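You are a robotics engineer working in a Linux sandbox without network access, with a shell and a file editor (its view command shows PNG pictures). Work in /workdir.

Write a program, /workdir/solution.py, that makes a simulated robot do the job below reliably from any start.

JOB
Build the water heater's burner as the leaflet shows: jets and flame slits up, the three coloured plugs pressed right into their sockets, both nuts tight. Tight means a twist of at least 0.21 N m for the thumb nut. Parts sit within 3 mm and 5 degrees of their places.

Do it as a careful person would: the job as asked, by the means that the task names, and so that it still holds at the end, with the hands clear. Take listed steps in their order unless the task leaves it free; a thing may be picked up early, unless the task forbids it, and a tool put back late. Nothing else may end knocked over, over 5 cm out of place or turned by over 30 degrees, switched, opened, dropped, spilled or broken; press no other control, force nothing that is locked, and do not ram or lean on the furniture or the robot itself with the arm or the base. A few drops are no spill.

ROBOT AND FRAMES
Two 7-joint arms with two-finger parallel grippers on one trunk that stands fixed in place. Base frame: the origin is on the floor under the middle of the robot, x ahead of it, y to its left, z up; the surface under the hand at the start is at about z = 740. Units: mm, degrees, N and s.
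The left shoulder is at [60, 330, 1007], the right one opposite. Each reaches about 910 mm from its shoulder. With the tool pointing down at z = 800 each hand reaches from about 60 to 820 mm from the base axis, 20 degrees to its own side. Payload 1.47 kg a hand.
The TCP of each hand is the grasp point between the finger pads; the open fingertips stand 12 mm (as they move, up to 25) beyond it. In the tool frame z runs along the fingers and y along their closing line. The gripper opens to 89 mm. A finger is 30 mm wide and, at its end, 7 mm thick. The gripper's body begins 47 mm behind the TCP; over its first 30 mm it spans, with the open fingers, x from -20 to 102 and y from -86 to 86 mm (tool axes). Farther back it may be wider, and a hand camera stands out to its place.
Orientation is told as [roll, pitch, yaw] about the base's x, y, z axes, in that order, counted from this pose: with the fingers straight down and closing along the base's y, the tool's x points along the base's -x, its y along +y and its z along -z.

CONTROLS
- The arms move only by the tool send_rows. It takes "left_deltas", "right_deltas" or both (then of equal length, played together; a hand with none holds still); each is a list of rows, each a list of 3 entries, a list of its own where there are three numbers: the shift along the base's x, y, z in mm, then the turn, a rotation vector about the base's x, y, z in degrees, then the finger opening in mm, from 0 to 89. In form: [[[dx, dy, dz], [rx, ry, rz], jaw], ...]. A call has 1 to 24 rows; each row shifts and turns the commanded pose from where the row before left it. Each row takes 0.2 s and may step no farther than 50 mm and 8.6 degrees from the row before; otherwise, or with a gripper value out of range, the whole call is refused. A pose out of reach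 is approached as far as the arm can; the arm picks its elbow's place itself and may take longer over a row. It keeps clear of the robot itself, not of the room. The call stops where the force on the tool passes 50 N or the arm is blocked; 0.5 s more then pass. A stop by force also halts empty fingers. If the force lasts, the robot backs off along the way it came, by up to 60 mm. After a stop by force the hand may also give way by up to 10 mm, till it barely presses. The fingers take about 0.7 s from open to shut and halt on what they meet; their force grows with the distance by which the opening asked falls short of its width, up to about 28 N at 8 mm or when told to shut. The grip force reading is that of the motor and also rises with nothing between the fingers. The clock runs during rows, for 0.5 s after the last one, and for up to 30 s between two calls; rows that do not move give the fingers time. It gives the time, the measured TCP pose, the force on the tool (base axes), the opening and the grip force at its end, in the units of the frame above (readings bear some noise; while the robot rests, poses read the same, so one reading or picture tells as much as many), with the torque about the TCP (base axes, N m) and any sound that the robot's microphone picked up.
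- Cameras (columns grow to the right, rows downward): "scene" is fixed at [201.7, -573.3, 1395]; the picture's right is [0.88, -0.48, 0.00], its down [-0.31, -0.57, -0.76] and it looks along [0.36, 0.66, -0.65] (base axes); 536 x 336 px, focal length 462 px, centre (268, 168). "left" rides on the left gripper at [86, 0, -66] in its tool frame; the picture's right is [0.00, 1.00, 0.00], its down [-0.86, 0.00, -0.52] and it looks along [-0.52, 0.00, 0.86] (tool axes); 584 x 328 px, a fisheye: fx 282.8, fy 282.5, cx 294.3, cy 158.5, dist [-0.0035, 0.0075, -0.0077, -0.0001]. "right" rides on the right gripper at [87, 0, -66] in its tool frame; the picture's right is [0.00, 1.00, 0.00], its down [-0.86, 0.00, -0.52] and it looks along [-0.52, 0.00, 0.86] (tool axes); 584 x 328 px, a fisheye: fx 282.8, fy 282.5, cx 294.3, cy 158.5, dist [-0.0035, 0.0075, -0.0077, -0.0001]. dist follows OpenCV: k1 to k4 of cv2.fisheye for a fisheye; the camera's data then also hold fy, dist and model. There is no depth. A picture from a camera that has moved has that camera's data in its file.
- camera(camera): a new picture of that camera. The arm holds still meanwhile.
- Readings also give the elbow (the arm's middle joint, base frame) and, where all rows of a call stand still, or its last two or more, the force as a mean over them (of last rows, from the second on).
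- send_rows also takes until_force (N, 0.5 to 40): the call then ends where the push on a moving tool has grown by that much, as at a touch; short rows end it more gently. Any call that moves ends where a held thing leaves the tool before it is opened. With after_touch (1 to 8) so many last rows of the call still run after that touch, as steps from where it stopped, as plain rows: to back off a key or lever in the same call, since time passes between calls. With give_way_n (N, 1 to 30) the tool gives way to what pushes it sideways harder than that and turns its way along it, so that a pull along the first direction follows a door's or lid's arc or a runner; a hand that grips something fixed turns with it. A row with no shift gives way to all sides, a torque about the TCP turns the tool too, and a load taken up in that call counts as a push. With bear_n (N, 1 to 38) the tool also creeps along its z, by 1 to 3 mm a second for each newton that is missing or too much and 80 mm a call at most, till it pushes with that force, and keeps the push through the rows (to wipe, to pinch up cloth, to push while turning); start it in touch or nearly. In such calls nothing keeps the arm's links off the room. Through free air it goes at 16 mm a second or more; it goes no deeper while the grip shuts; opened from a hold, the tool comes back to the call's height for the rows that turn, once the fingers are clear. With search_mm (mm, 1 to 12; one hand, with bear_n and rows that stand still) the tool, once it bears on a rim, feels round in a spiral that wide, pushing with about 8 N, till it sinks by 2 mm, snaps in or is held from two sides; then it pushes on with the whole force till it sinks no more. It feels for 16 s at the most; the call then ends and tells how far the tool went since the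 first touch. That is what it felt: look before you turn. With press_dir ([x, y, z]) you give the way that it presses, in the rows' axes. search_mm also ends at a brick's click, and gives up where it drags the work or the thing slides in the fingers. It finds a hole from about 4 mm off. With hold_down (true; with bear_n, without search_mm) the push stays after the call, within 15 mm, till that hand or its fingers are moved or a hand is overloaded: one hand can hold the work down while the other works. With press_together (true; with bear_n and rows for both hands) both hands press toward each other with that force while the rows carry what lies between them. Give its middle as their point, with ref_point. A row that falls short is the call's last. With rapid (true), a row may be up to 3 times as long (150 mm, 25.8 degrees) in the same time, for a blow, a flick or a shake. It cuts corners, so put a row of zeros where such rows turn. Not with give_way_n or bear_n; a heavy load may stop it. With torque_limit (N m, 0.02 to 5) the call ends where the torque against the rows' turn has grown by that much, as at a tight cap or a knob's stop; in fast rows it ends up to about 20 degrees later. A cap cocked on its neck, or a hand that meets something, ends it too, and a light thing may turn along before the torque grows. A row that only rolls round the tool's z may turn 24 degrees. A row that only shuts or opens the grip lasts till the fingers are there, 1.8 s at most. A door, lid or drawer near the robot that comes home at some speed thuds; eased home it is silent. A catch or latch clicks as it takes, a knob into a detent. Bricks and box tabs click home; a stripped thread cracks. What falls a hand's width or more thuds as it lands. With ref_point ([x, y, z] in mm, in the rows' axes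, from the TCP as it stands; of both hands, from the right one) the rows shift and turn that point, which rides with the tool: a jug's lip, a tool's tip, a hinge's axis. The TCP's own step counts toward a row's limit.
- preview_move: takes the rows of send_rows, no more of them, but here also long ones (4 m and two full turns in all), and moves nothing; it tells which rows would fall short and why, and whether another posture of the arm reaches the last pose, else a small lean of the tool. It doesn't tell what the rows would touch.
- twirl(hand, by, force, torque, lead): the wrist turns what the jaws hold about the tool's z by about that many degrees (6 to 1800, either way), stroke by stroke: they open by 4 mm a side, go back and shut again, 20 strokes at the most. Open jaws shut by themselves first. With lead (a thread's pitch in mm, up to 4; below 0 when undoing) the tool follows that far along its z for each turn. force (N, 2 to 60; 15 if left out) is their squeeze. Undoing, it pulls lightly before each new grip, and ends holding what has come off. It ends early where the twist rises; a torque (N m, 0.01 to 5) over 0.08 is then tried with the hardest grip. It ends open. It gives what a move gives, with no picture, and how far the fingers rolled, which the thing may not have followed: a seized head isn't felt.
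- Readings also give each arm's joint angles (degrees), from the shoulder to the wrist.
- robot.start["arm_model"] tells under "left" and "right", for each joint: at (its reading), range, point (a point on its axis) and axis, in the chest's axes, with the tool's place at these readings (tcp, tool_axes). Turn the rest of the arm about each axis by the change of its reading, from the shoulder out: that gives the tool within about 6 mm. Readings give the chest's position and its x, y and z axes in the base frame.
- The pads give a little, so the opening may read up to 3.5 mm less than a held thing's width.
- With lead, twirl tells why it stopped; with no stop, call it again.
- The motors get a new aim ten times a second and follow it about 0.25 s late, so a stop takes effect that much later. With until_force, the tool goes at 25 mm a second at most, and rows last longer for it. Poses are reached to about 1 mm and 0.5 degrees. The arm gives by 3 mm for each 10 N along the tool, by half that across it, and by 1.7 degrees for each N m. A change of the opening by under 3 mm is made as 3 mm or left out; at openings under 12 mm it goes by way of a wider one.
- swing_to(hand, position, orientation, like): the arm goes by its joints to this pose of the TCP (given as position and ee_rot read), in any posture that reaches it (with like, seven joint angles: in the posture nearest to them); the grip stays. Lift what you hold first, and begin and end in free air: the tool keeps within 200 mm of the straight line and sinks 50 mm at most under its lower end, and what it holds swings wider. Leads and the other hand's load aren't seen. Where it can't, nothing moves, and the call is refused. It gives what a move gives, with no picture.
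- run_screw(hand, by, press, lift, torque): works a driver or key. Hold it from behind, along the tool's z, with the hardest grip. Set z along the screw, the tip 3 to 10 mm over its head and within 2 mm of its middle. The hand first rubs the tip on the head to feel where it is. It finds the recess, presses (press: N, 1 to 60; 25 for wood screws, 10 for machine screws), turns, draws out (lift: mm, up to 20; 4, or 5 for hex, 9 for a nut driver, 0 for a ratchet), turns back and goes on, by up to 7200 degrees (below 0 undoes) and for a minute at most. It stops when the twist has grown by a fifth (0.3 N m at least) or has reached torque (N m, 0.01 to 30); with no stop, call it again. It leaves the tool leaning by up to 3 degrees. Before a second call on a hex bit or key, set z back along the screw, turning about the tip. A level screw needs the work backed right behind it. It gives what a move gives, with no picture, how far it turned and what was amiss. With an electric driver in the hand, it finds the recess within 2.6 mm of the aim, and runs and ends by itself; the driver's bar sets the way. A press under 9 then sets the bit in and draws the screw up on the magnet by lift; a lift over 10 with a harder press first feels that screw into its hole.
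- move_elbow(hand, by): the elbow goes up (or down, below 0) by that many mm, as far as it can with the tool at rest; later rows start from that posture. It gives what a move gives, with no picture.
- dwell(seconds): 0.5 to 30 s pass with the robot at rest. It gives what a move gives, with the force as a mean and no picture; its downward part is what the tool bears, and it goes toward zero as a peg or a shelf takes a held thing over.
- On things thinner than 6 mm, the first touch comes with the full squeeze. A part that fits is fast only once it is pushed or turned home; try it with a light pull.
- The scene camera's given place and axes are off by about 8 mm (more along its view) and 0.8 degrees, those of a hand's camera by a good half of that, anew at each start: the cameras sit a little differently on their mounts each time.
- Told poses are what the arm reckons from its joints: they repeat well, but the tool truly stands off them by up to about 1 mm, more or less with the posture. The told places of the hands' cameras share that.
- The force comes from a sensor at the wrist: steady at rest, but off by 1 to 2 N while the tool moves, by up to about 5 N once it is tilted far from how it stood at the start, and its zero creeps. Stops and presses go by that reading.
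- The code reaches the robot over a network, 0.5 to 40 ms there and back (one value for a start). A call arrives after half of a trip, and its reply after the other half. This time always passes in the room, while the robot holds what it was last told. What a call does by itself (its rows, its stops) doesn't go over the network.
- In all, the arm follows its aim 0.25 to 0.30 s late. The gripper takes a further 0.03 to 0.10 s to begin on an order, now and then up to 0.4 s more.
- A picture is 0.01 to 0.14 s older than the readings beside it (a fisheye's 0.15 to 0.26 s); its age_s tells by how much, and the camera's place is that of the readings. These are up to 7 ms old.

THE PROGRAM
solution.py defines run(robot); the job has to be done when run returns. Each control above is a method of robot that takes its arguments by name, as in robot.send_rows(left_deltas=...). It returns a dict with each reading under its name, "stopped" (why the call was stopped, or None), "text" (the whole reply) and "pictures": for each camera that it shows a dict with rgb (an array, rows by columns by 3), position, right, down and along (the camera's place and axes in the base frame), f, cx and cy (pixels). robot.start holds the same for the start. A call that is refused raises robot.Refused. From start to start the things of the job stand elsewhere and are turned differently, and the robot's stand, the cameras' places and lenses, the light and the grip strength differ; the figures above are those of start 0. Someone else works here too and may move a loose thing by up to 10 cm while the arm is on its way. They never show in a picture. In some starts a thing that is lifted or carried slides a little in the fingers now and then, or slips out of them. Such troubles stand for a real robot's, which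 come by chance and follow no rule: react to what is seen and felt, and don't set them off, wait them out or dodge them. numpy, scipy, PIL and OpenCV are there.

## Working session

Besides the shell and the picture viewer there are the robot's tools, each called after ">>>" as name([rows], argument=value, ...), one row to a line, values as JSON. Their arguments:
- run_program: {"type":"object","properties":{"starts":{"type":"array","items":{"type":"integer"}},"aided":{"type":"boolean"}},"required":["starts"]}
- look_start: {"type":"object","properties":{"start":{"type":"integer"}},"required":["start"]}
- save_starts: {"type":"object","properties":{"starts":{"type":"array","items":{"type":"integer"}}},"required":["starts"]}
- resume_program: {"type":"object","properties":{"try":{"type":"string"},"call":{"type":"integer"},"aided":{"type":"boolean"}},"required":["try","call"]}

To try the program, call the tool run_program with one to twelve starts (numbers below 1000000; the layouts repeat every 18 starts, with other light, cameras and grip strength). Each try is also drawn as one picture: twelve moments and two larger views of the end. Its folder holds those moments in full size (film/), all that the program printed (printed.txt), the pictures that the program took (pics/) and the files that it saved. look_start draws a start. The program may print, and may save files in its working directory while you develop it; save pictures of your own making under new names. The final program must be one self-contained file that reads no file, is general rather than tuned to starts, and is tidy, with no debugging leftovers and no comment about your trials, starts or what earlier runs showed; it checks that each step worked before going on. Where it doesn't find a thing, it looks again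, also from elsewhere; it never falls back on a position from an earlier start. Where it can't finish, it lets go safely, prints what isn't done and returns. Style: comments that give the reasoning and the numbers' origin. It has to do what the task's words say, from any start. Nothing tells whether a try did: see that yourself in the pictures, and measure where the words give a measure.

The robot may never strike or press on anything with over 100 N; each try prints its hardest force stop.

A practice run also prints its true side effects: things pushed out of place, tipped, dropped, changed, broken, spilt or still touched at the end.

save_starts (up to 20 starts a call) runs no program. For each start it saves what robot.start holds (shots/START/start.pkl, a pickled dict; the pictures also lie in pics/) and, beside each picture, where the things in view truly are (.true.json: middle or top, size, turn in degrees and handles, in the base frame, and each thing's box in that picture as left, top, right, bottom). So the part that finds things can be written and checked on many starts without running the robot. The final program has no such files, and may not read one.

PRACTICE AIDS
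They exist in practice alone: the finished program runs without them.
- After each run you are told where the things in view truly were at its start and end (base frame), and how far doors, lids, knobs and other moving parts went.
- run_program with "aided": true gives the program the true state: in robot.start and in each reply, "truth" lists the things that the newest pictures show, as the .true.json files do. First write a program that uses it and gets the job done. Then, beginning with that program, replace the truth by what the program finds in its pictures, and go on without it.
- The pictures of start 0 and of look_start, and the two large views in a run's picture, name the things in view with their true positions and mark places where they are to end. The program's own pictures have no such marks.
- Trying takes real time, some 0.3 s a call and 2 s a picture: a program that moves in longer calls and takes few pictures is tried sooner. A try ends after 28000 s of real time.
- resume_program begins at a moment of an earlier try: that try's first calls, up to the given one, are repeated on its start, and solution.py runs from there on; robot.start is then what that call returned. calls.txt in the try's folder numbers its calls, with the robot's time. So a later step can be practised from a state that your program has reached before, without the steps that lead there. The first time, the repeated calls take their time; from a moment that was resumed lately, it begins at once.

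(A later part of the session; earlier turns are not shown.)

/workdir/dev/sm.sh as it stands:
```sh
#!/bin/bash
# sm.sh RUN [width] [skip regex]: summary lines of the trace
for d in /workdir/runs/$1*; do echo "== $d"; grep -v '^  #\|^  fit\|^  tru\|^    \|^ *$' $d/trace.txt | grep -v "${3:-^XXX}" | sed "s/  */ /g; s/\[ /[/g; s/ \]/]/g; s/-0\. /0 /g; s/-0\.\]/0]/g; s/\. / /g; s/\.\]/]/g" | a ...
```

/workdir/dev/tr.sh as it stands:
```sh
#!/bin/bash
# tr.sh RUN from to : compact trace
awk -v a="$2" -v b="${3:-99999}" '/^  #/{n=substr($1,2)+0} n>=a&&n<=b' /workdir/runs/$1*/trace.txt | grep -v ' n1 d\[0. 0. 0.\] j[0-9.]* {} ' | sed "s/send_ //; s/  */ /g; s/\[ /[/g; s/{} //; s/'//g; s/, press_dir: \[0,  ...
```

View /tmp/b.png

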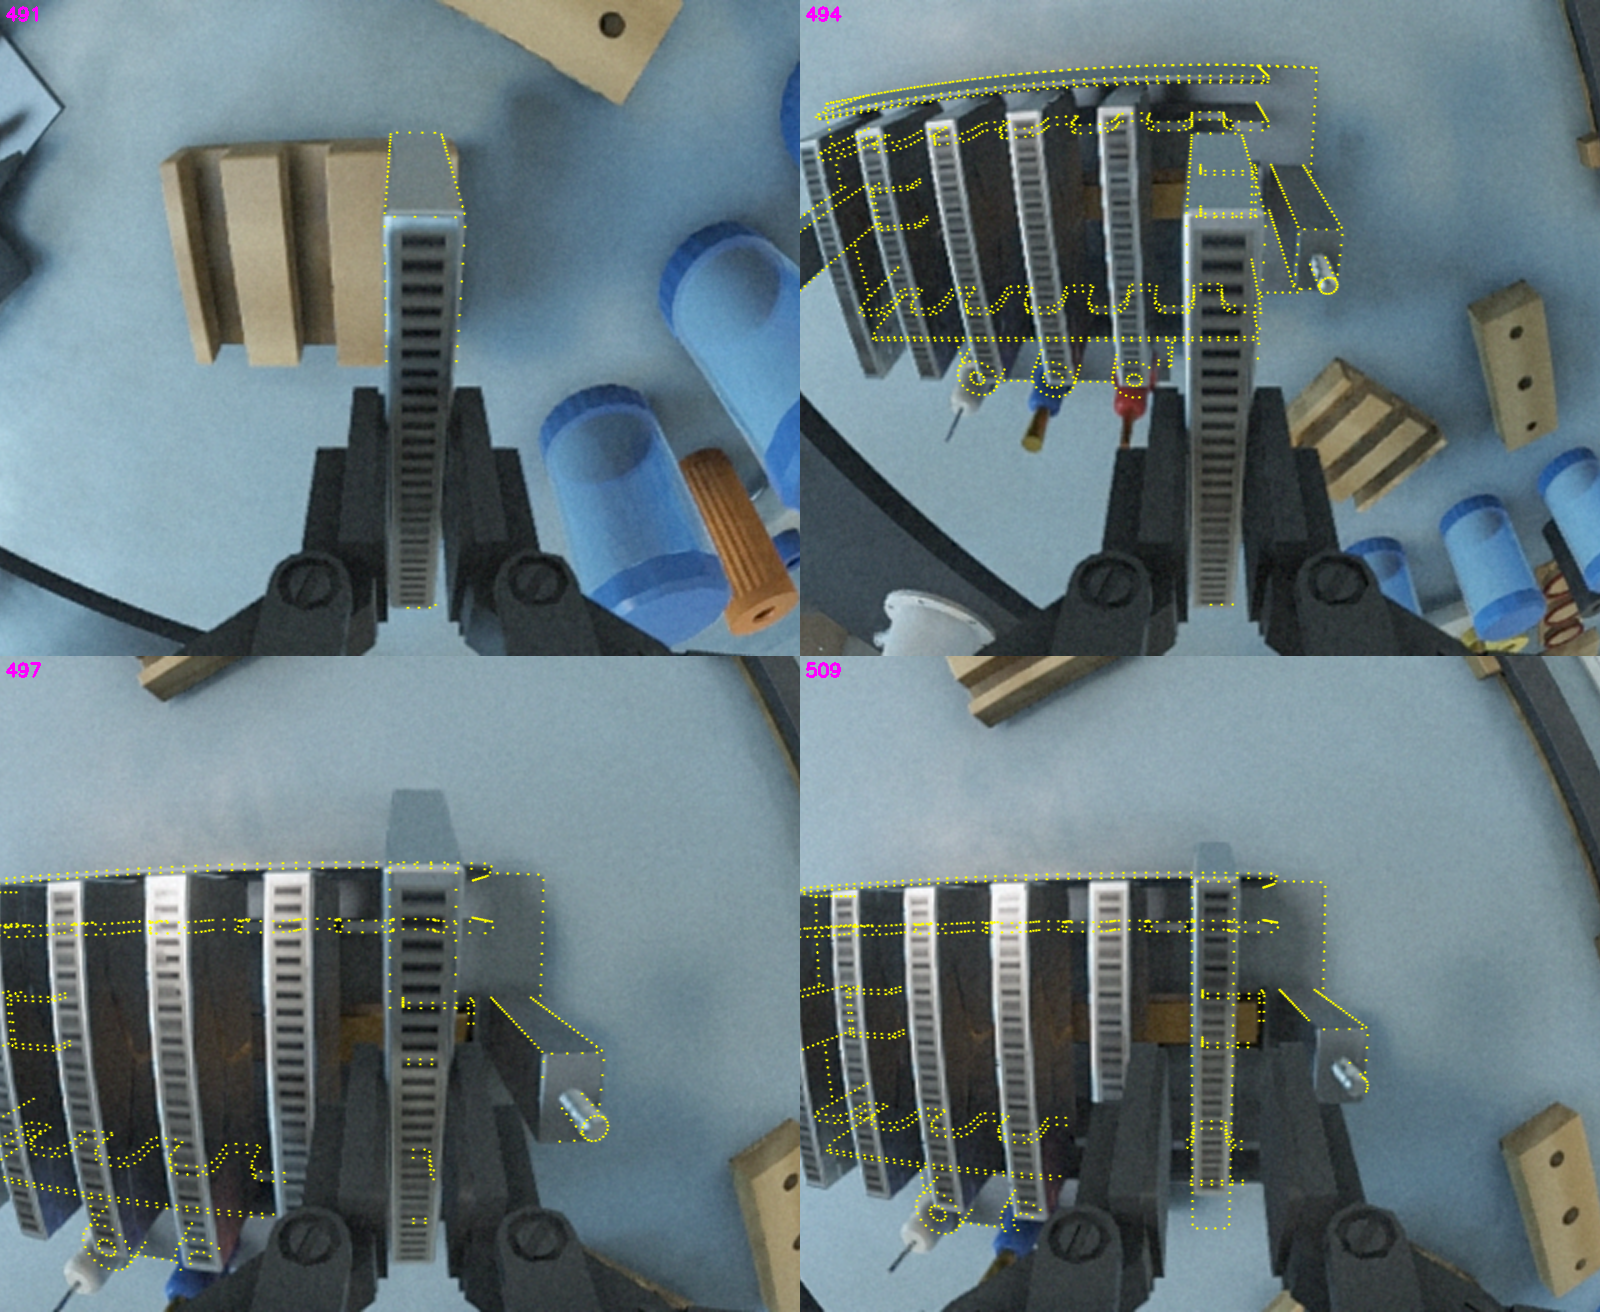

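```bash
cd /workdir && export OPENBLAS_NUM_THREADS=1 && dev/sm.sh 025_start7 700 XX | grep -A1 "^red" ; dev/sm.sh 025_start8 1100 XX | grep -A1 "^blue"; dev/sm.sh 025_start13 600 held | grep "^thumb nut 2"; dev/sm.sh 025_start16 600 XX| grep "^clamp\|^white"; grep -h "SLID" runs/025*/trace.txt | cut -c1-70; dev/tr.sh 025_start11 704 712 210
```

```text
red plug | pick [0.1 0 -1.1] 0.1 0.54 v241 | held [0.7 0.4 -2.5] 0.54 [4.5 0.1 -4.8] 5.4 0.59 v247 | held [-0.4 0.2 -0.5] 0.41 [9 0.1 -6.5] -15.6 0.58 v251 | SLID [9 0.1 -6.5] -15.6 0.41 0.58 v251 | pick [-7.9 1.6 0] 0.9 0.19 v265
red plug: the part is not where it was | survey 2 [0.8 1.8] 0.63 v321 | stock [('red', [386, 199, 748])] v321 | pick [-0.5 -2 -0.2] 0.1 0.53 v330 | held [0.1 -0.1 -0.1] 0.67 [0.1 -0.1 -0.1] 0.4 0.67 v336 | held [-0.2 0.5 -0.1] 0.64 [-0.9 0.5 0.1] 1.5 0.67 v340 | held [-0.5 0.4 -0.1] 0.66 [-1.6 0.4 0.2] 1.5 0.68 v343 | touch 4.9 v343
bar 1 | pick [0.5 -3.6 0.7] 0.2 0.46 v374 | held [0.5 0.1 0.7] 0.54 [0.4 0.1 0.5] 0.9 0.56 v380 | held [0.1 0 0.9] 0.63 [0 0 2.5] -1.5 0.65 v383 | held [-0.3 0.1 1.9] 0.64 [0.7 -0.1 0.5] -1.2 0.71 v386 | touch 0.3 v386 | confirm [-0.1 0.6 0.9] [0.7 -0.1 -0.1] 0.68 v395
blue plug | pick [0 -0.5 -5.2] 13.1 0.46 v203 | held [0.6 -0.4 -0.4] 0.5 [1.4 -0.4 -0.9] -0.4 0.52 v209 | held [1 0.2 -0.1] 0.58 [1.1 0.2 -0.3] 0.2 0.59 v213 | pick [-3.3 -2.5 0] 0.2 0.39 v223 | held [0.8 0.3 0.4] 0.7 [1.3 0.3 0.3] 2.8 0.73 v229 | held [0.2 -0.2 0.3] 0.39 [5.8 -0.5 1] 12.3 0.6 v233 | SLID [5.8 -0.5 1] 12.3 0.39 0.6 v233 | held [-0.7 0 0.5] 0.6 [-5.8 -0.2 -1.6] -7.4 0.73 v236 | touch 13.2 v236 | touch 13.2 v236 | touch 14.2 v236 | touch 14.2 v236 | touch 11.2 v236 | touch 11.1 v236 | touch 12.7 v236 | touch 12.8 v236 | touch 14.1 v236 | touch 14.5 v236 | touch 14.9 v236 | touch 14.7 v236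 | touch 14.3 v236 | touch 14.1 v236 | touch 14.2 v236 | touch 11.3 v236 | touch 11.1 v236 | touch 11.1 v236 | touch 13.0 v236 | touch 14.2 v236 | touch 13.1 v236
blue plug: the part did not find its way in | held [0.8 0.9 0.9] 0.53 [0.8 0.9 1.3] 0.0 0.53 v361 | survey 2 [0 -0.3] 0.54 v422 | stock [('blue', [431, 53, 748])] v422 | pick [-0.4 0.1 -0.2] 0.4 0.41 v431 | held [0.2 0.2 -0.3] 0.7 [0.8 0.2 -0.3] 4.0 0.72 v437 | held [0.8 -0.5 -0.7] 0.59 [2.1 -0.5 -0.1] 4.0 0.65 v441 | held [0.4 -0.4 -0.4] 0.6 [0.8 -0.5 0.1] 3.0 0.66 v444 | touch 5.2 v444
red plug | pick [0.5 -0.3 0.1] 0.0 0.44 v471 | held [-0.3 0.2 -0.1] 0.64 [0.3 0.2 -0.3] 4.4 0.66 v477 | held [0.9 -0.3 -0.5] 0.44 [7 -0.3 -0.4] -6.3 0.55 v481 | held [1.2 -0.5 -0.4] 0.46 [5 -0.5 -0.3] -3.0 0.55 v484 | touch 5.5 v484
thumb nut 2 | pick [-0.2 0.8 0.2] 0.3 0.62 v622 | pick [1.2 -0.9 0.2] 0.2 0.73 v642
thumb nut 2: the fingers did not close on the part | survey 1 [0.5 0.8] 0.57 v702 | stock [('nut', [464, -59, 740])] v702 | pick [0.7 -0.1 0.1] 0.3 0.66 v710 | touch 5.4 v722 | turned 2183.0 True v722
white plug | pick [0.1 -1.1 -0.1] 0.9 0.47 v121 | held [0 0 0] 0.0 [0 0 0] 0.0 0.0 v127 | held [0 0 0] 0.16 [5 0 -8] 0.0 0.16 v130 | pick [3.7 2.5 -0.1] 1.5 0.48 v141 | held [-0.5 0.1 0.2] 0.61 [-0.5 0.1 0.3] -0.2 0.61 v147 | held [-0.3 0 0] 0.64 [-0.3 0 0.2] 1.0 0.64 v150 | held [-0.1 0 0] 0.54 [-0.3 0 -0.4] -2.6 0.55 v153 | touch 13.2 v153 | touch 14.0 v153 | touch 14.7 v153 | touch 14.9 v153 | touch 14.8 v153 | touch 5.3 v153
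clamp strap | pick [-0.3 0.4 -0.6] 0.1 0.69 v488 | held [0.2 0.1 0.1] 0.26 [0.1 -0.1 -4.7] -1.7 0.42 v494 | SLID [0.1 -0.1 -4.7] -1.7 0.26 0.42 v494 | held [-0.1 0 0.3] 0.43 [-0.1 -0.1 0.3] -0.2 0.43 v497 | held [-0.2 -0.1 0.3] 0.4 [-0.2 -0.2 -0.1] -0.3 0.39 v500 | touch 9.6 v500 | confirm [-1.5 0.1 10.3] [-4.8 -0.5 -0.8] 0.66 v511 | held [-0.2 -0.2 1.8] 0.18 [0.1 0.1 0.9] 3.1 0.41 v517 | SLID [0.1 0.1 0.9] 3.1 0.18 0.41 v517
clamp strap: the part does not sit in its place | held [-1 -0.3 0.2] 0.48 [1.1 1 3.5] 1.7 0.64 v522 | SLID [1.1 1 3.5] 1.7 0.48 0.64 v522 | survey 1 [0.1 -0.1] 0.56 v582 | stock [('strap', [390, -59, 740])] v582 | pick [1.2 0.2 0.4] 0.1 0.65 v591 | held [0.3 -0.4 0.2] 0.81 [-0.6 -0.4 -0.1] 0.3 0.87 v597 | held [0.4 -0.3 0.9] 0.7 [0.5 -0.3 0.6] 0.7 0.71 v600 | held [0.3 -0.3 0.5] 0.67 [0.3 -0.3 0.4] 0.3 0.67 v603 | touch 0.1 v603 | confirm [-0.5 0.2 -0.1] [0.1 0 0] 0.65 v612
   SLID [ 0.6 -0.1  4.8] -25.0 0.44 0.61 v494
   SLID [ 0.1  0.1 -6.8] -5.1 0.39 0.54 v347
   SLID [ 5.1 -0.2 -8.4] -9.4 0.15 0.32 v131
   SLID [ 0.1 -0.1 -4.7] -1.7 0.26 0.42 v494
   SLID [0.1 0.1 0.9] 3.1 0.18 0.41 v517
   SLID [1.1 1.  3.5] 1.7 0.48 0.64 v522
   SLID [-0.   0.1 -6.9] 25.4 0.0 0.16 v613
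   SLID [ 0.2  0.  -8.5] -1.3 0.05 0.25 v616
   SLID [ 0. -0. -5.] 15.0 0.2 0.36 v790
   SLID [ 9.   0.1 -6.5] -15.6 0.41 0.58 v251
   SLID [ 5.   0.  -5.3] -3.2 0.35 0.52 v128
   SLID [ 5.8 -0.5  1. ] 12.3 0.39 0.6 v233
 #704 l twirl n0 d j {hand: left, by: 1800, force: 20, torque: 0.3, lead: 1.0} -> p[561.2 -76.4 869.1] F[-0.1 0.4 -0.6] T[-0.09, -0.04, -0.04] w40.3 the twist at the wrist rose to the torque asked for q[37 39 2
 fingers rolled: 17.0 | strokes: 2 | stopped: the twist at the wrist rose to the torque asked for
 turned 727.0 True v699
 #705 l twirl n0 d j {hand: left, by: -1800, force: 20, torque: 0.3, lead: -1.0} -> p[561.2 -76.2 869.3] F[-0.2 0.4 -0.5] T[-0.09, -0.05, -0.04] w39.2 the twist at the wrist rose to the torque asked for q[37 39
 fingers rolled: -1.0 | strokes: 2 | stopped: the twist at the wrist rose to the torque asked for
 #706 l n3 d[0. 0. 0.] j0.0 -> p[561.2 -76.2 869.3] F[0.4 0. -0.6] T[-0.18, -0.15, -0.1] w26.0 
thumb nut 2: the nut did not run down its stud
 #707 l n3 d[0. 0. 0.] j0.0 -> p[561.2 -76.2 869.3] F[0. 0.4 -0.2] T[-0.03, 0.04, -0.11] w26.0 
 #708 l n10 d[-0. -0.1 50. ] j0.0 {until_force: 20} -> p[560.1 -76.2 918.2] F[-2. 1.2 -13.2] T[-0.22, -0.02, -0.15] w26.0 
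 #709 l n21 d[99.9 166.2 -100.1] j0.0 -> p[601.3 -9.8 893.3] F[0. 0.6 -0.5] T[-0.12, -0.03, -0.03] w0.0 the held thing left the tool; the commanded pose is now the measured one q[24 37 10 78 -7 65 -33]
 #710 l n3 d[0. 0. 0.] j0.0 -> p[601.3 -9.8 893.3] F[0. 0.4 -0.6] T[-0.1, -0.03, -0.03] w0.0 
 #711 l n17 d[-321.3 529.8 206.7] j0.0 -> p[280. 520.2 1100.7] F[-0.1 0.4 -0.5] T[-0.09, -0.04, -0.03] w0.0 q[-15 -38 -17 126 -10 90 11]
 #712 l n11 d[60.3 -180.2 -51.6] j89.0 -> p[340.6 340.2 1048.8] F[0. 0.6 -0.3] T[-0.1, -0.05, -0.11] w88.8 
```

```bash
cd /workdir && ls -la . src dev && wc -l src/*.py && cat src/a_geom.py src/b_parts.py
```

```text
.:
total 116
drwxr-xr-x  8 agent agent  4096 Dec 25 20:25 .
drwxr-xr-x 22 root  root   4096 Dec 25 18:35 ..
drwxr-xr-x  2 agent agent  4096 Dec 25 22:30 dev
drwxr-xr-x  2 agent agent  4096 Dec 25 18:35 pics
drwxr-xr-x 63 agent agent  4096 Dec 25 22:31 runs
drwxr-xr-x 20 agent agent  4096 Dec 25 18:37 shots
-rw-r--r--  1 agent agent 82540 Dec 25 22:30 solution.py
drwxr-xr-x  2 agent agent  4096 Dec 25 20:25 src
drwxr-xr-x  3 agent agent  4096 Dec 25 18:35 start0

dev:
total 1148
drwxr-xr-x 2 agent agent  4096 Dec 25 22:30 .
drwxr-xr-x 8 agent agent  4096 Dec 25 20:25 ..
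-rw-r--r-- 1 agent agent   371 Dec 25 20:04 build.py
-rw-r--r-- 1 agent agent  4028 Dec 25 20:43 bundle.py
-rw-r--r-- 1 agent agent  8989 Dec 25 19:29 cal.pkl
-rw-r--r-- 1 agent agent  2202 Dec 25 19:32 col.py
-rw-r--r-- 1 agent agent   333 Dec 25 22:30 ed.py
-rw-r--r-- 1 agent agent  3852 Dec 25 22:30 hook.py
-rw-r--r-- 1 agent agent  2074 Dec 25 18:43 kin.py
-rw-r--r-- 1 agent agent   427 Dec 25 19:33 leaf.py
-rw-r--r-- 1 agent agent  1165 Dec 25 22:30 lg.py
-rw-r--r-- 1 agent agent  1066 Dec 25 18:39 lib0.py
-rw-r--r-- 1 agent agent  3155 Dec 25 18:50 lib1.py
-rw-r--r-- 1 agent agent   522 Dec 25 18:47 logm.py
-rw-r--r-- 1 agent agent 53959 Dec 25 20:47 map0.pkl
-rw-r--r-- 1 agent agent 52167 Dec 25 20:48 map1.pkl
-rw-r--r-- 1 agent agent 52839 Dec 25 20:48 map10.pkl
-rw-r--r-- 1 agent agent 52615 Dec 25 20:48 map11.pkl
-rw-r--r-- 1 agent agent 53959 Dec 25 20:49 map12.pkl
-rw-r--r-- 1 agent agent 53063 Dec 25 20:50 map13.pkl
-rw-r--r-- 1 agent agent 52892 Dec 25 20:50 map14.pkl
-rw-r--r-- 1 agent agent 53959 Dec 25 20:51 map15.pkl
-rw-r--r-- 1 agent agent 52391 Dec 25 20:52 map16.pkl
-rw-r--r-- 1 agent agent 52167 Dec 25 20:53 map17.pkl
-rw-r--r-- 1 agent agent 52839 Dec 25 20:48 map2.pkl
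-rw-r--r-- 1 agent agent 53511 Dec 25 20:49 map3.pkl
-rw-r--r-- 1 agent agent 54462 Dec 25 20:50 map4.pkl
-rw-r--r-- 1 agent agent 52220 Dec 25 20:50 map5.pkl
-rw-r--r-- 1 agent agent 53959 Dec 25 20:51 map6.pkl
-rw-r--r-- 1 agent agent 53735 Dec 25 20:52 map7.pkl
-rw-r--r-- 1 agent agent 53063 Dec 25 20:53 map8.pkl
-rw-r--r-- 1 agent agent 56254 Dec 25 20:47 map9.pkl
-rw-r--r-- 1 agent agent  2888 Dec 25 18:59 meas.py
-rw-r--r-- 1 agent agent   549 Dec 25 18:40 mont.py
-rw-r--r-- 1 agent agent   787 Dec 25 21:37 slides.py
-rwxr-xr-x 1 agent agent   376 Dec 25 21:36 sm.sh
-rw-r--r-- 1 agent agent 16239 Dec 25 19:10 survey_sol.py
-rw-r--r-- 1 agent agent  4631 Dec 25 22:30 sv.py
-rw-r--r-- 1 agent agent   747 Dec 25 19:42 t_find.py
-rw-r--r-- 1 agent agent  1489 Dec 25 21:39 t_held.py
-rw-r--r-- 1 agent agent   964 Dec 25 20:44 t_ins.py
-rw-r--r-- 1 agent agent   699 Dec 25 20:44 t_ins2.py
-rw-r--r-- 1 agent agent   765 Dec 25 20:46 t_map.py
-rw-r--r-- 1 agent agent   694 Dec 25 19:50 t_map2.py
-rw-r--r-- 1 agent agent  2047 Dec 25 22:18 t_plan.py
-rw-r--r-- 1 agent agent  1076 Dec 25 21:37 t_re.py
-rw-r--r-- 1 agent agent  1275 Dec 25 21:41 t_slide.py
-rw-r--r-- 1 agent agent  1671 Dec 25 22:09 t_way.py
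-rwxr-xr-x 1 agent agent   299 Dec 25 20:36 tr.sh
-rw-r--r-- 1 agent agent  1032 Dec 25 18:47 v0.py
-rw-r--r-- 1 agent agent  1099 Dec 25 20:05 v_hand.py
-rw-r--r-- 1 agent agent   352 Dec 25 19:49 v_map.py
-rw-r--r-- 1 agent agent   810 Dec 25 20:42 v_parts.py
-rw-r--r-- 1 agent agent  1049 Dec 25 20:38 x_dims.py
-rw-r--r-- 1 agent agent   766 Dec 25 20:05 x_hand.py
-rw-r--r-- 1 agent agent  1075 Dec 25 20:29 x_joint.py
-rw-r--r-- 1 agent agent  1468 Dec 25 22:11 x_prev.py

src:
total 108
drwxr-xr-x 2 agent agent  4096 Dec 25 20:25 .
drwxr-xr-x 8 agent agent  4096 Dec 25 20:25 ..
-rw-r--r-- 1 agent agent  5530 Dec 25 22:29 a_geom.py
-rw-r--r-- 1 agent agent  4497 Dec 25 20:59 b_parts.py
-rw-r--r-- 1 agent agent  9498 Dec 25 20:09 c_view.py
-rw-r--r-- 1 agent agent 10223 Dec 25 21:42 d_find.py
-rw-r--r-- 1 agent agent  4126 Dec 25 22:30 e_map.py
-rw-r--r-- 1 agent agent  8524 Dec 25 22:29 f_arm.py
-rw-r--r-- 1 agent agent 14159 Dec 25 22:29 g_plan.py
-rw-r--r-- 1 agent agent 22129 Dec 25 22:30 h_job.py
  138 src/a_geom.py
   72 src/b_parts.py
  182 src/c_view.py
  178 src/d_find.py
   76 src/e_map.py
  163 src/f_arm.py
  241 src/g_plan.py
  445 src/h_job.py
 1495 total
import contextlib
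import itertools

import cv2
import numpy as np
from scipy.ndimage import map_coordinates
from scipy.optimize import approx_fprime, least_squares
from scipy.spatial import ConvexHull
from scipy.spatial.transform import Rotation
from scipy.stats import qmc

# ---------------------------------------------------------------------------------------------
# Poses. A pose is a 4 x 4 matrix; lengths are in mm, angles in degrees.
# ---------------------------------------------------------------------------------------------

TABLE = 740.0  # height of the work top, from the task
DOWN = np.diag([-1.0, 1.0, -1.0, 1.0])  # the tool at zero roll, pitch and yaw


def turn(axis, angle):
    """The pose (or stack of poses) of a turn about x, y or z (0, 1, 2)."""
    angle = np.radians(angle)
    i, j = (axis + 1) % 3, (axis + 2) % 3
    pose = np.tile(np.eye(4), np.shape(angle) + (1, 1))
    pose[..., i, i] = pose[..., j, j] = np.cos(angle)
    pose[..., j, i], pose[..., i, j] = np.sin(angle), -np.sin(angle)
    return pose


def shift(x=0.0, y=0.0, z=0.0):
    pose = np.eye(4)
    pose[:3, 3] = x, y, z
    return pose


def nudge(six):
    """The pose of a shift and a rotation vector."""
    pose = shift(*six[:3])
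    pose[:3, :3] = Rotation.from_rotvec(six[3:], degrees=True).as_matrix()
    return pose


def rotvec(pose):
    return Rotation.from_matrix(pose[:3, :3]).as_rotvec(degrees=True)


def inv(pose):
    return np.linalg.inv(pose)


def apply(pose, points):
    return np.asarray(points, float) @ pose[:3, :3].T + pose[:3, 3]


def norm(vectors):
    return np.linalg.norm(vectors, axis=-1)


def heading(vector):
    return np.degrees(np.arctan2(vector[1], vector[0]))


def gap(a, b):
    """Distance and angle between two poses."""
    return norm(a[:3, 3] - b[:3, 3]), norm(rotvec(inv(a) @ b))


# ---------------------------------------------------------------------------------------------
# Shapes: unions of convex solids, with sample points along their edges.
# ---------------------------------------------------------------------------------------------


def box(xs, ys, zs):
    return np.array(list(itertools.product(xs, ys, zs)), float)


def circle(x, y, z, radius, sides=20):
    a = np.arange(sides) * 2 * np.pi / sides
    return np.c_[x + radius * np.cos(a), y + radius * np.sin(a), np.full(sides, z)]


def rod(x, y, z0, z1, r0, r1=None):
    """An upright cylinder or cone."""
    return np.r_[circle(x, y, z0, r0), circle(x, y, z1, r1 or r0)]


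class Shape:
    """Solids are corner lists; marks are closed outlines on faces that look up (holes)."""

    def __init__(self, solids, marks=(), step=3.0):
        self.solids = solids
        planes, edges = [], []
        for index, corners in enumerate(solids):
            hull = ConvexHull(corners)
            planes.append(np.unique(hull.equations.round(5) + 0.0, axis=0))
            for face, others in enumerate(hull.neighbors):
                for k, other in enumerate(others):
                    n1, n2 = hull.equations[[face, other], :3]
                    if face < other and n1 @ n2 < 0.999:
                        a, b = corners[np.delete(hull.simplices[face], k)]
                        edges.append((a, b, n1, n2, n1 @ n2 < 0.8, index))
        up = np.array([0.0, 0.0, 1.0])
        for outline in marks:
            edges += [(a, b, up, up, True, -1) for a, b in zip(outline, np.roll(outline, 1, 0))]
        self.planes = np.concatenate(planes)
        self.first = np.cumsum([0] + [len(p) for p in planes[:-1]])
        rows = []
        for a, b, n1, n2, sharp, index in edges:
            count = max(1, round(norm(b - a) / step))
            rows += [np.r_[a + (b - a) * (i + 0.5) / count, (b - a) / norm(b - a), n1, n2, sharp, index,
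                           norm(b - a) / count] for i in range(count)]
        rows = np.array(rows)
        # Where two solids join there is no edge to be seen.
        depth = np.maximum.reduceat(rows[:, :3] @ self.planes[:, :3].T + self.planes[:, 3], self.first, 1)
        rows = rows[((depth < 0.05).sum(1) < 2) | (rows[:, 13] < 0)]
        self.points, self.tangents, self.n1, self.n2 = (rows[:, i:i + 3] for i in (0, 3, 6, 9))
        self.sharp, self.solid, self.lengths = rows[:, 12] > 0, rows[:, 13].astype(int), rows[:, 14]
        self.corners = np.concatenate(solids)
        self.first_corner = np.cumsum([0] + [len(corners) for corners in solids[:-1]])
        normals = self.planes[:, :3].round(1) * np.sign(self.planes[:, :3] @ [0.9, 0.31, 0.1])[:, None]
        self.axes = np.unique(normals + 0.0, axis=0)

    def hides(self, points, eye):
        """Which of the points the shape hides from the eye (all in the shape's own axes)."""
        height = points @ self.planes[:, :3].T + self.planes[:, 3]
        rate = (eye - points) @ self.planes[:, :3].T + 1e-9
        at = -height / rate
        enter = np.maximum.reduceat(np.where(rate < 0, at, 0), self.first, 1)
        leave = np.minimum.reduceat(np.where(rate > 0, at, 1), self.first, 1)
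        return (np.maximum(enter, 0) < np.minimum(leave, 1)).any(1)

    def shown(self, eye):
        """Indices of the edge samples that the eye sees: outlines and sharp creases."""
        one = np.sum((eye - self.points) * self.n1, 1) > 0
        two = np.sum((eye - self.points) * self.n2, 1) > 0
        seen = np.flatnonzero((one != two) | (one & two & self.sharp))
        lifted = self.points[seen] + 0.2 * (self.n1[seen] + self.n2[seen])
        return seen[~self.hides(lifted, eye)]


# ---------------------------------------------------------------------------------------------
# The parts, as measured in close pictures. Each has its origin in the middle of its underside.
# ---------------------------------------------------------------------------------------------

SLOTS = (-75, -45, -15, 15, 45, 75)  # along the frame's x, from the white socket's side
SOCKETS = {"white": (-40, 3.9), "blue": (0, 5.2), "red": (40, 3.6)}  # x and the hole's radius
SOCKET_Y, SOCKET_TOP = -79.0, 51.8
STUD_X, STUD_TOP, POST_TOP = 112.8, 106.4, 86.7
FLOOR, SLOT_BOTTOM = 3.2, 31.6


def frame_shape():
    solids = [box((-125.1, 125.1), (-58.6, 58.6), (0, FLOOR)), box((-55.6, 55.6), (-94, -58.9), (0, 33.6))]
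    cuts = [-97.7] + [x + side * 6.4 for x in SLOTS for side in (-1, 1)] + [97.7]
    for s in (-1, 1):
        wall, comb = (s * 55.6, s * 58.9), (s * 38.4, s * 41.7)
        solids += [np.r_[box((-97.7, 97.7), wall, (FLOOR, 42.9)), box((-97.7, 97.7), (s * 57.2, wall[1]), (48.1,))],
                   box((-97.7, 97.7), comb, (FLOOR, SLOT_BOTTOM)),
                   box((s * 105.4, s * 120.9), (-11.6, 11.6), (FLOOR, POST_TOP)),
                   rod(s * STUD_X, 0, POST_TOP, STUD_TOP, 3),
                   box((s * 95.6, s * 97.5), (-9.5, 9.5), (FLOOR, 15.6))]
        solids += [box((s * 72, s * 97.5), (t * 9.5, t * 11.4), (FLOOR, 15.6)) for t in (-1, 1)]
        for a, b in zip(cuts[::2], cuts[1::2]):  # the combs' teeth, chamfered toward the slots
            tip = a + 2.8 * (a > -97), b - 2.8 * (b < 97)
            solids.append(np.r_[box((a, b), comb, (SLOT_BOTTOM, 46.6)), box(tip, comb, (52.1,))])
    solids += [rod(x, SOCKET_Y, 33.6, SOCKET_TOP, 10.7) for x, _ in SOCKETS.values()]
    return Shape(solids, [circle(x, SOCKET_Y, SOCKET_TOP, hole, 12) for x, hole in SOCKETS.values()], 4.0)


def plug_shape(pin, root, point):
    """A plug's origin is where its body meets its pin; z runs toward the long tip."""
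    shape = Shape([rod(0, 0, -PIN, 0, pin), np.r_[rod(0, 0, 0, 20.5, BODY), circle(0, 0, 23.2, 4.9)],
                   rod(0, 0, 23.2, 45.3, root, point)], step=2.0)
    if point < 1.5:  # a thin, shiny wire shows its highlights rather than its edges
        shape.lengths[shape.solid == 2] *= 0.25
    return shape


PIN, BODY = 14.5, 7.5  # a plug's pin's length and its body's radius
FRAME = frame_shape()
MANIFOLD = Shape([box((-94.8, 94.8), (-8.9, 8.9), (0, 18))] + [rod(x, 0, 18, 26.2, 3.9, 1.3) for x in SLOTS])
BAR = Shape([box((-54.7, 54.7), (-5.9, 5.9), (0, 54.6))])
STRAP = Shape([box((-125, 125), (-11, 11), (0, 8.7))], [circle(s * STUD_X, 0, 8.7, 3.5, 12) for s in (-1, 1)])
NUT = Shape([rod(0, 0, 4.2, 14, 13.9), rod(0, 0, 0, 4.2, 7)], [circle(0, 0, 14, 2.9, 12)])
PLUGS = {"white": plug_shape(3.8, 1.1, 1.1), "blue": plug_shape(4.8, 3.4, 4.6), "red": plug_shape(3.1, 2.9, 2.0)}
# A leaflet is a board that leans back from its foot; a stand fills the space behind it.
BOARD = Shape([np.r_[box((-210.5, 210.5), (0, 2), (1,)), box((-210.5, 210.5), (150, 152), (267,))]], step=8.0)
LEAFLET = Shape([np.r_[BOARD.corners, box((-210.5, 210.5), (195,), (0,))]], step=100.0)


def fingertip(opening):
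    """How far the fingers end beyond the TCP: they swing on links 55 mm long."""
    return np.sqrt(55 ** 2 - ((opening - 19) / 2) ** 2) - 29.7


def finger_solids(opening, grow=0.0):
    """In tool axes, for each finger: its pad, its thicker back, its heel, and the knuckle that drives it."""
    tip, half = fingertip(opening), opening / 2
    outlines = ((15, ((half - grow, tip), (half + 7, tip), (half + 7, tip - 45), (half - grow, tip - 45))),
                (15, ((half + 3, tip - 14), (half + 13, tip - 14), (half + 13, tip - 75), (half + 3, tip - 75))),
                (12, ((half + 13, tip - 43), (half + 26, tip - 56), (half + 26, tip - 75), (half + 13, tip - 75))),
                (7, ((half + 26, tip - 56), (51 + 0.78 * half, -37 - 0.72 * half), (52, -90), (half, tip - 75))))
    return [np.array([(x, s * (y + grow * (y > half)), z + grow) for y, z in outline for x in (-wide - grow, wide + grow)])
            for s in (-1, 1) for wide, outline in outlines]


# Straight stretches of the outline that the open fingers show to their own camera, in tool axes.
FINGER_OUTLINE = np.concatenate([np.linspace(a, b, 12) * (1, s, 1) for s in (-1, 1) for a, b in (
    ((12, 55.0, -20), (12, 55.0, -2)), ((12, 48.5, 13.1), (12, 53.0, 13.1)),
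    ((10, 45.4, 11.8), (-12, 45.4, 11.8)), ((-16, 45.4, 8), (-16, 45.4, -20)))])
```

```bash
cd /workdir && cat src/c_view.py
```

```text
# ---------------------------------------------------------------------------------------------
# Pictures, and fitting shapes to their edges.
# ---------------------------------------------------------------------------------------------


def sample(image, pixels):
    """Bilinear look-up for a 2-D array of pixel places."""
    pixels = pixels.astype(np.float32)
    return cv2.remap(image, pixels[..., 0], pixels[..., 1], cv2.INTER_LINEAR)


class Camera:
    """What is learned of a hand camera, for all its pictures."""

    def __init__(self):
        self.mount = np.zeros(6)  # corrects its told place: a shift and a turn about the TCP, in tool axes
        self.table = np.ones(3)  # the table's colour as it sees it


class View:
    """A picture of a hand camera."""

    def __init__(self, picture, camera, tool, opening):
        self.camera, self.mount, self.tool, self.opening = camera, camera.mount, tool, opening
        self.told = np.eye(4)
        self.told[:3] = np.array([picture[k] for k in ("right", "down", "along", "position")]).T
        self.focal = np.array([picture["f"], picture["fy"]])
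        self.centre = np.array([picture["cx"], picture["cy"]])
        self.dist = np.asarray(picture["dist"], float)
        self.rgb = picture["rgb"]
        self.size = np.array(self.rgb.shape[1::-1])
        # The square root evens out the contrast between the dark frame and the light parts.
        self.tone = cv2.GaussianBlur(np.sqrt(self.rgb.astype(np.float32) / 255), (0, 0), 0.6)
        self.free = self.clear_of_fingers()

    @property
    def pose(self):
        return self.tool @ nudge(self.mount) @ inv(self.tool) @ self.told

    def lens(self, local):
        """Pixels of points given in the camera's axes (OpenCV's fisheye model)."""
        radius = np.hypot(local[..., 0], local[..., 1]) + 1e-9
        angle = np.arctan2(radius, local[..., 2])
        bent = angle * np.polyval(np.r_[self.dist[::-1], 1], np.minimum(angle, 1.3) ** 2)
        return local[..., :2] * (bent / radius)[..., None] * self.focal + self.centre

    def project(self, points):
        return self.lens(apply(inv(self.pose), points))

    def outline(self, solid, pose):
        """The pixel outline of a convex solid; its sides bend in the fisheye, so they are subdivided."""
        between = np.linspace(solid[:, None], solid[None], 5).reshape(-1, 3)
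        return cv2.convexHull(self.project(apply(pose, between)).round().astype(np.int32))

    def clear_of_fingers(self):
        """Mask of the pixels that show the room: inside the lens's image circle and beside the fingers."""
        pixels = np.stack(np.meshgrid(*map(np.arange, self.size)), -1)
        mask = (norm((pixels - self.centre) / self.focal) < 1.0).astype(np.uint8)
        for solid in finger_solids(self.opening, 1.5 if self.mount.any() else 8.0):
            cv2.fillConvexPoly(mask, self.outline(solid, self.tool), 0)
        return cv2.erode(mask, np.ones((5, 5), np.uint8), borderValue=0) > 0

    def covers(self, pixels):
        column, row = np.moveaxis(np.clip(pixels.round(), 0, self.size - 1).astype(int), -1, 0)
        return self.free[row, column]

    def tint(self, rgb):
        """Red over green, blue over green and lightness, as logarithms and relative to the table."""
        red, green, blue = np.moveaxis(np.log((rgb + 2.0) / self.camera.table), -1, 0)
        return np.stack([red - green, blue - green, (red + green + blue) / 3], -1)


class Edges:
    """The edges of a shape that one view should show, and where it really shows them."""

    STEP = 0.025  # a change of tone per pixel that is about three times the cameras' grain

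    def __init__(self, view, shape, pose, others, width):
        eye = view.pose[:3, 3]
        index = shape.shown(apply(inv(pose), eye))
        index = index[view.covers(view.project(apply(pose, shape.points[index])))]
        for other in others:
            back = inv(other.pose)
            index = index[~other.shape.hides(apply(back @ pose, shape.points[index]), apply(back, eye))]
        self.index, points = index, shape.points[index]
        seen = inv(view.pose) @ pose
        local = apply(seen, points)
        self.pixels = view.lens(local)
        rates = np.stack([view.lens(local + 0.1 * axis) - self.pixels for axis in np.eye(3)], -1) / 0.1
        along = np.einsum("nij,nj->ni", rates, shape.tangents[index] @ seen[:3, :3].T)
        # An edge seen from afar or end-on has fewer pixels of its own than it has samples.
        self.weight = np.minimum(norm(along) * shape.lengths[index] / 3, 1.0)
        along /= norm(along)[:, None] + 1e-9
        across = along[:, ::-1] * [1, -1]
        # How each sample moves across its edge as the shape or the camera shifts and turns.
        slope = np.einsum("ni,nij->nj", across, rates)
        own, in_tool = slope @ seen[:3, :3], slope @ (inv(view.pose) @ view.tool)[:3, :3]
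        self.by_pose = np.c_[own, np.radians(np.cross(points, own))]
        self.by_mount = -np.c_[in_tool, np.radians(np.cross(apply(inv(view.tool) @ pose, points), in_tool))]
        self.offset = self.trust = np.zeros(0)
        if len(index):
            self.measure(view, along, across, width)

    def measure(self, view, along, across, width):
        """Offset and trust of the picture's best edge within about `width` pixels of each sample."""
        reach = np.ceil(2.5 * width) + 1
        steps = np.arange(-reach, reach + 0.1, 0.5)
        line = self.pixels[:, None] + steps[:, None] * across[:, None]
        tone = sum(sample(view.tone, line + k * along[:, None]) for k in (-1.2, 0, 1.2)) / 3
        change = norm(tone[:, 2:] - tone[:, :-2])
        left, mid, right, steps = change[:, :-2], change[:, 1:-1], change[:, 2:], steps[2:-2]
        trust = mid ** 2 / (mid ** 2 + self.STEP ** 2) * ((mid >= left) & (mid > right))
        best = np.argmax(trust * np.exp(-0.5 * (steps / width) ** 2), 1)
        at = np.arange(len(best)), best
        fine = 0.25 * (right[at] - left[at]) / (2 * mid[at] - left[at] - right[at] + 1e-9)
        self.offset, self.trust = steps[best] + np.clip(fine, -0.25, 0.25), trust[at]


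FLAT = (4, 4, 0, 0, 0, 4)  # the doubt in a first guess of a thing that lies on something level
FIXED = (0,) * 6


def fit(shape, pose, views, doubt=FLAT, axes=None, others=(), widths=(3, 2, 1.3, 0.9, 0.9), mount_doubt=FIXED):
    """Moves a shape till its edges lie on those of the pictures; returns its pose and the match (0 to 1).

    `doubt` is that of the first guess, along and about `axes` (a pose; the base's axes at the shape if
    left out). `others` may hide it. With `mount_doubt` the views are of one camera, whose
    correction is fitted too, in place."""
    local = inv(pose) @ (shift(*pose[:3, 3]) if axes is None else axes)
    turned, lever = local[:3, :3], np.radians(np.cross(local[:3, 3], local[:3, :3].T).T)
    basis = np.block([[turned, lever], [np.zeros((3, 3)), turned]]) * doubt
    total = np.zeros(12)
    for width in widths:
        edges = [Edges(view, shape, pose, others, width) for view in views]
        slopes = np.concatenate([np.c_[e.by_pose @ basis, e.by_mount * mount_doubt] for e in edges])
        offset, trust, weight = np.concatenate([[e.offset, e.trust, e.weight] for e in edges], 1)
        step = np.zeros(12)
        for _ in range(6):
            pull = weight * trust / (width ** 2 + 4 * (offset - slopes @ step) ** 2)
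            step = np.linalg.solve(slopes.T @ (slopes * pull[:, None]) + np.eye(12), slopes.T @ (pull * offset) - total)
        total += step
        pose = pose @ nudge(basis @ step[:6])
        views[0].mount += step[6:] * mount_doubt
    hits = weight * trust * np.exp(-((offset - slopes @ step) ** 2))
    return pose, hits.sum() / (weight.sum() + 5)


def place_camera(views):
    """Finds a camera's true place on its hand. Only the open fingers are dark in all its pictures."""
    view = views[0]
    light = np.sort([v.tone.mean(2) for v in views], 0)[-3:].mean(0)
    light = cv2.resize(light, None, fx=3, fy=3, interpolation=cv2.INTER_CUBIC)
    back, finger = np.percentile(light[600:, 400:1400], (60, 8))  # the fingers fill a fifth of this patch
    dark = (light < (back + finger) / 2).astype(np.uint8)
    depth = cv2.distanceTransform(dark, cv2.DIST_L2, 5) - cv2.distanceTransform(1 - dark, cv2.DIST_L2, 5)
    outline = apply(view.tool, FINGER_OUTLINE)

    def off_outline(place):
        view.mount[:3] = place
        pixels = np.clip(view.project(outline) * 3 + 1, 0, np.array(depth.shape[::-1]) - 1)
        return map_coordinates(depth, pixels.T[::-1], order=1) / 3

    place = view.mount[:3].copy()
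    for scale in (10, 3, 1):
        place = least_squares(off_outline, place, loss="cauchy", f_scale=scale,
                              jac=lambda at: approx_fprime(at, off_outline, 0.3)).x
    view.mount[:3] = place
    for view in views:
        view.free = view.clear_of_fingers()


def balance_camera(views):
    """Finds the table's colour: the commonest one in the middle of the pictures."""
    colours = np.concatenate([v.rgb[40:-40:6, 100:-100:6][v.free[40:-40:6, 100:-100:6]] for v in views]) + 2.0
    bluish = colours[:, 2] / colours[:, 0]  # the table is bluer than paper, wood and steel
    table = np.median(colours[bluish > np.median(bluish)], 0)
    for _ in range(5):
        ratio = np.log(colours / table)
        table = np.median(colours[(np.ptp(ratio, axis=1) < 0.1) & (abs(ratio[:, 1]) < 0.4)], 0)
    views[0].camera.table = table
```

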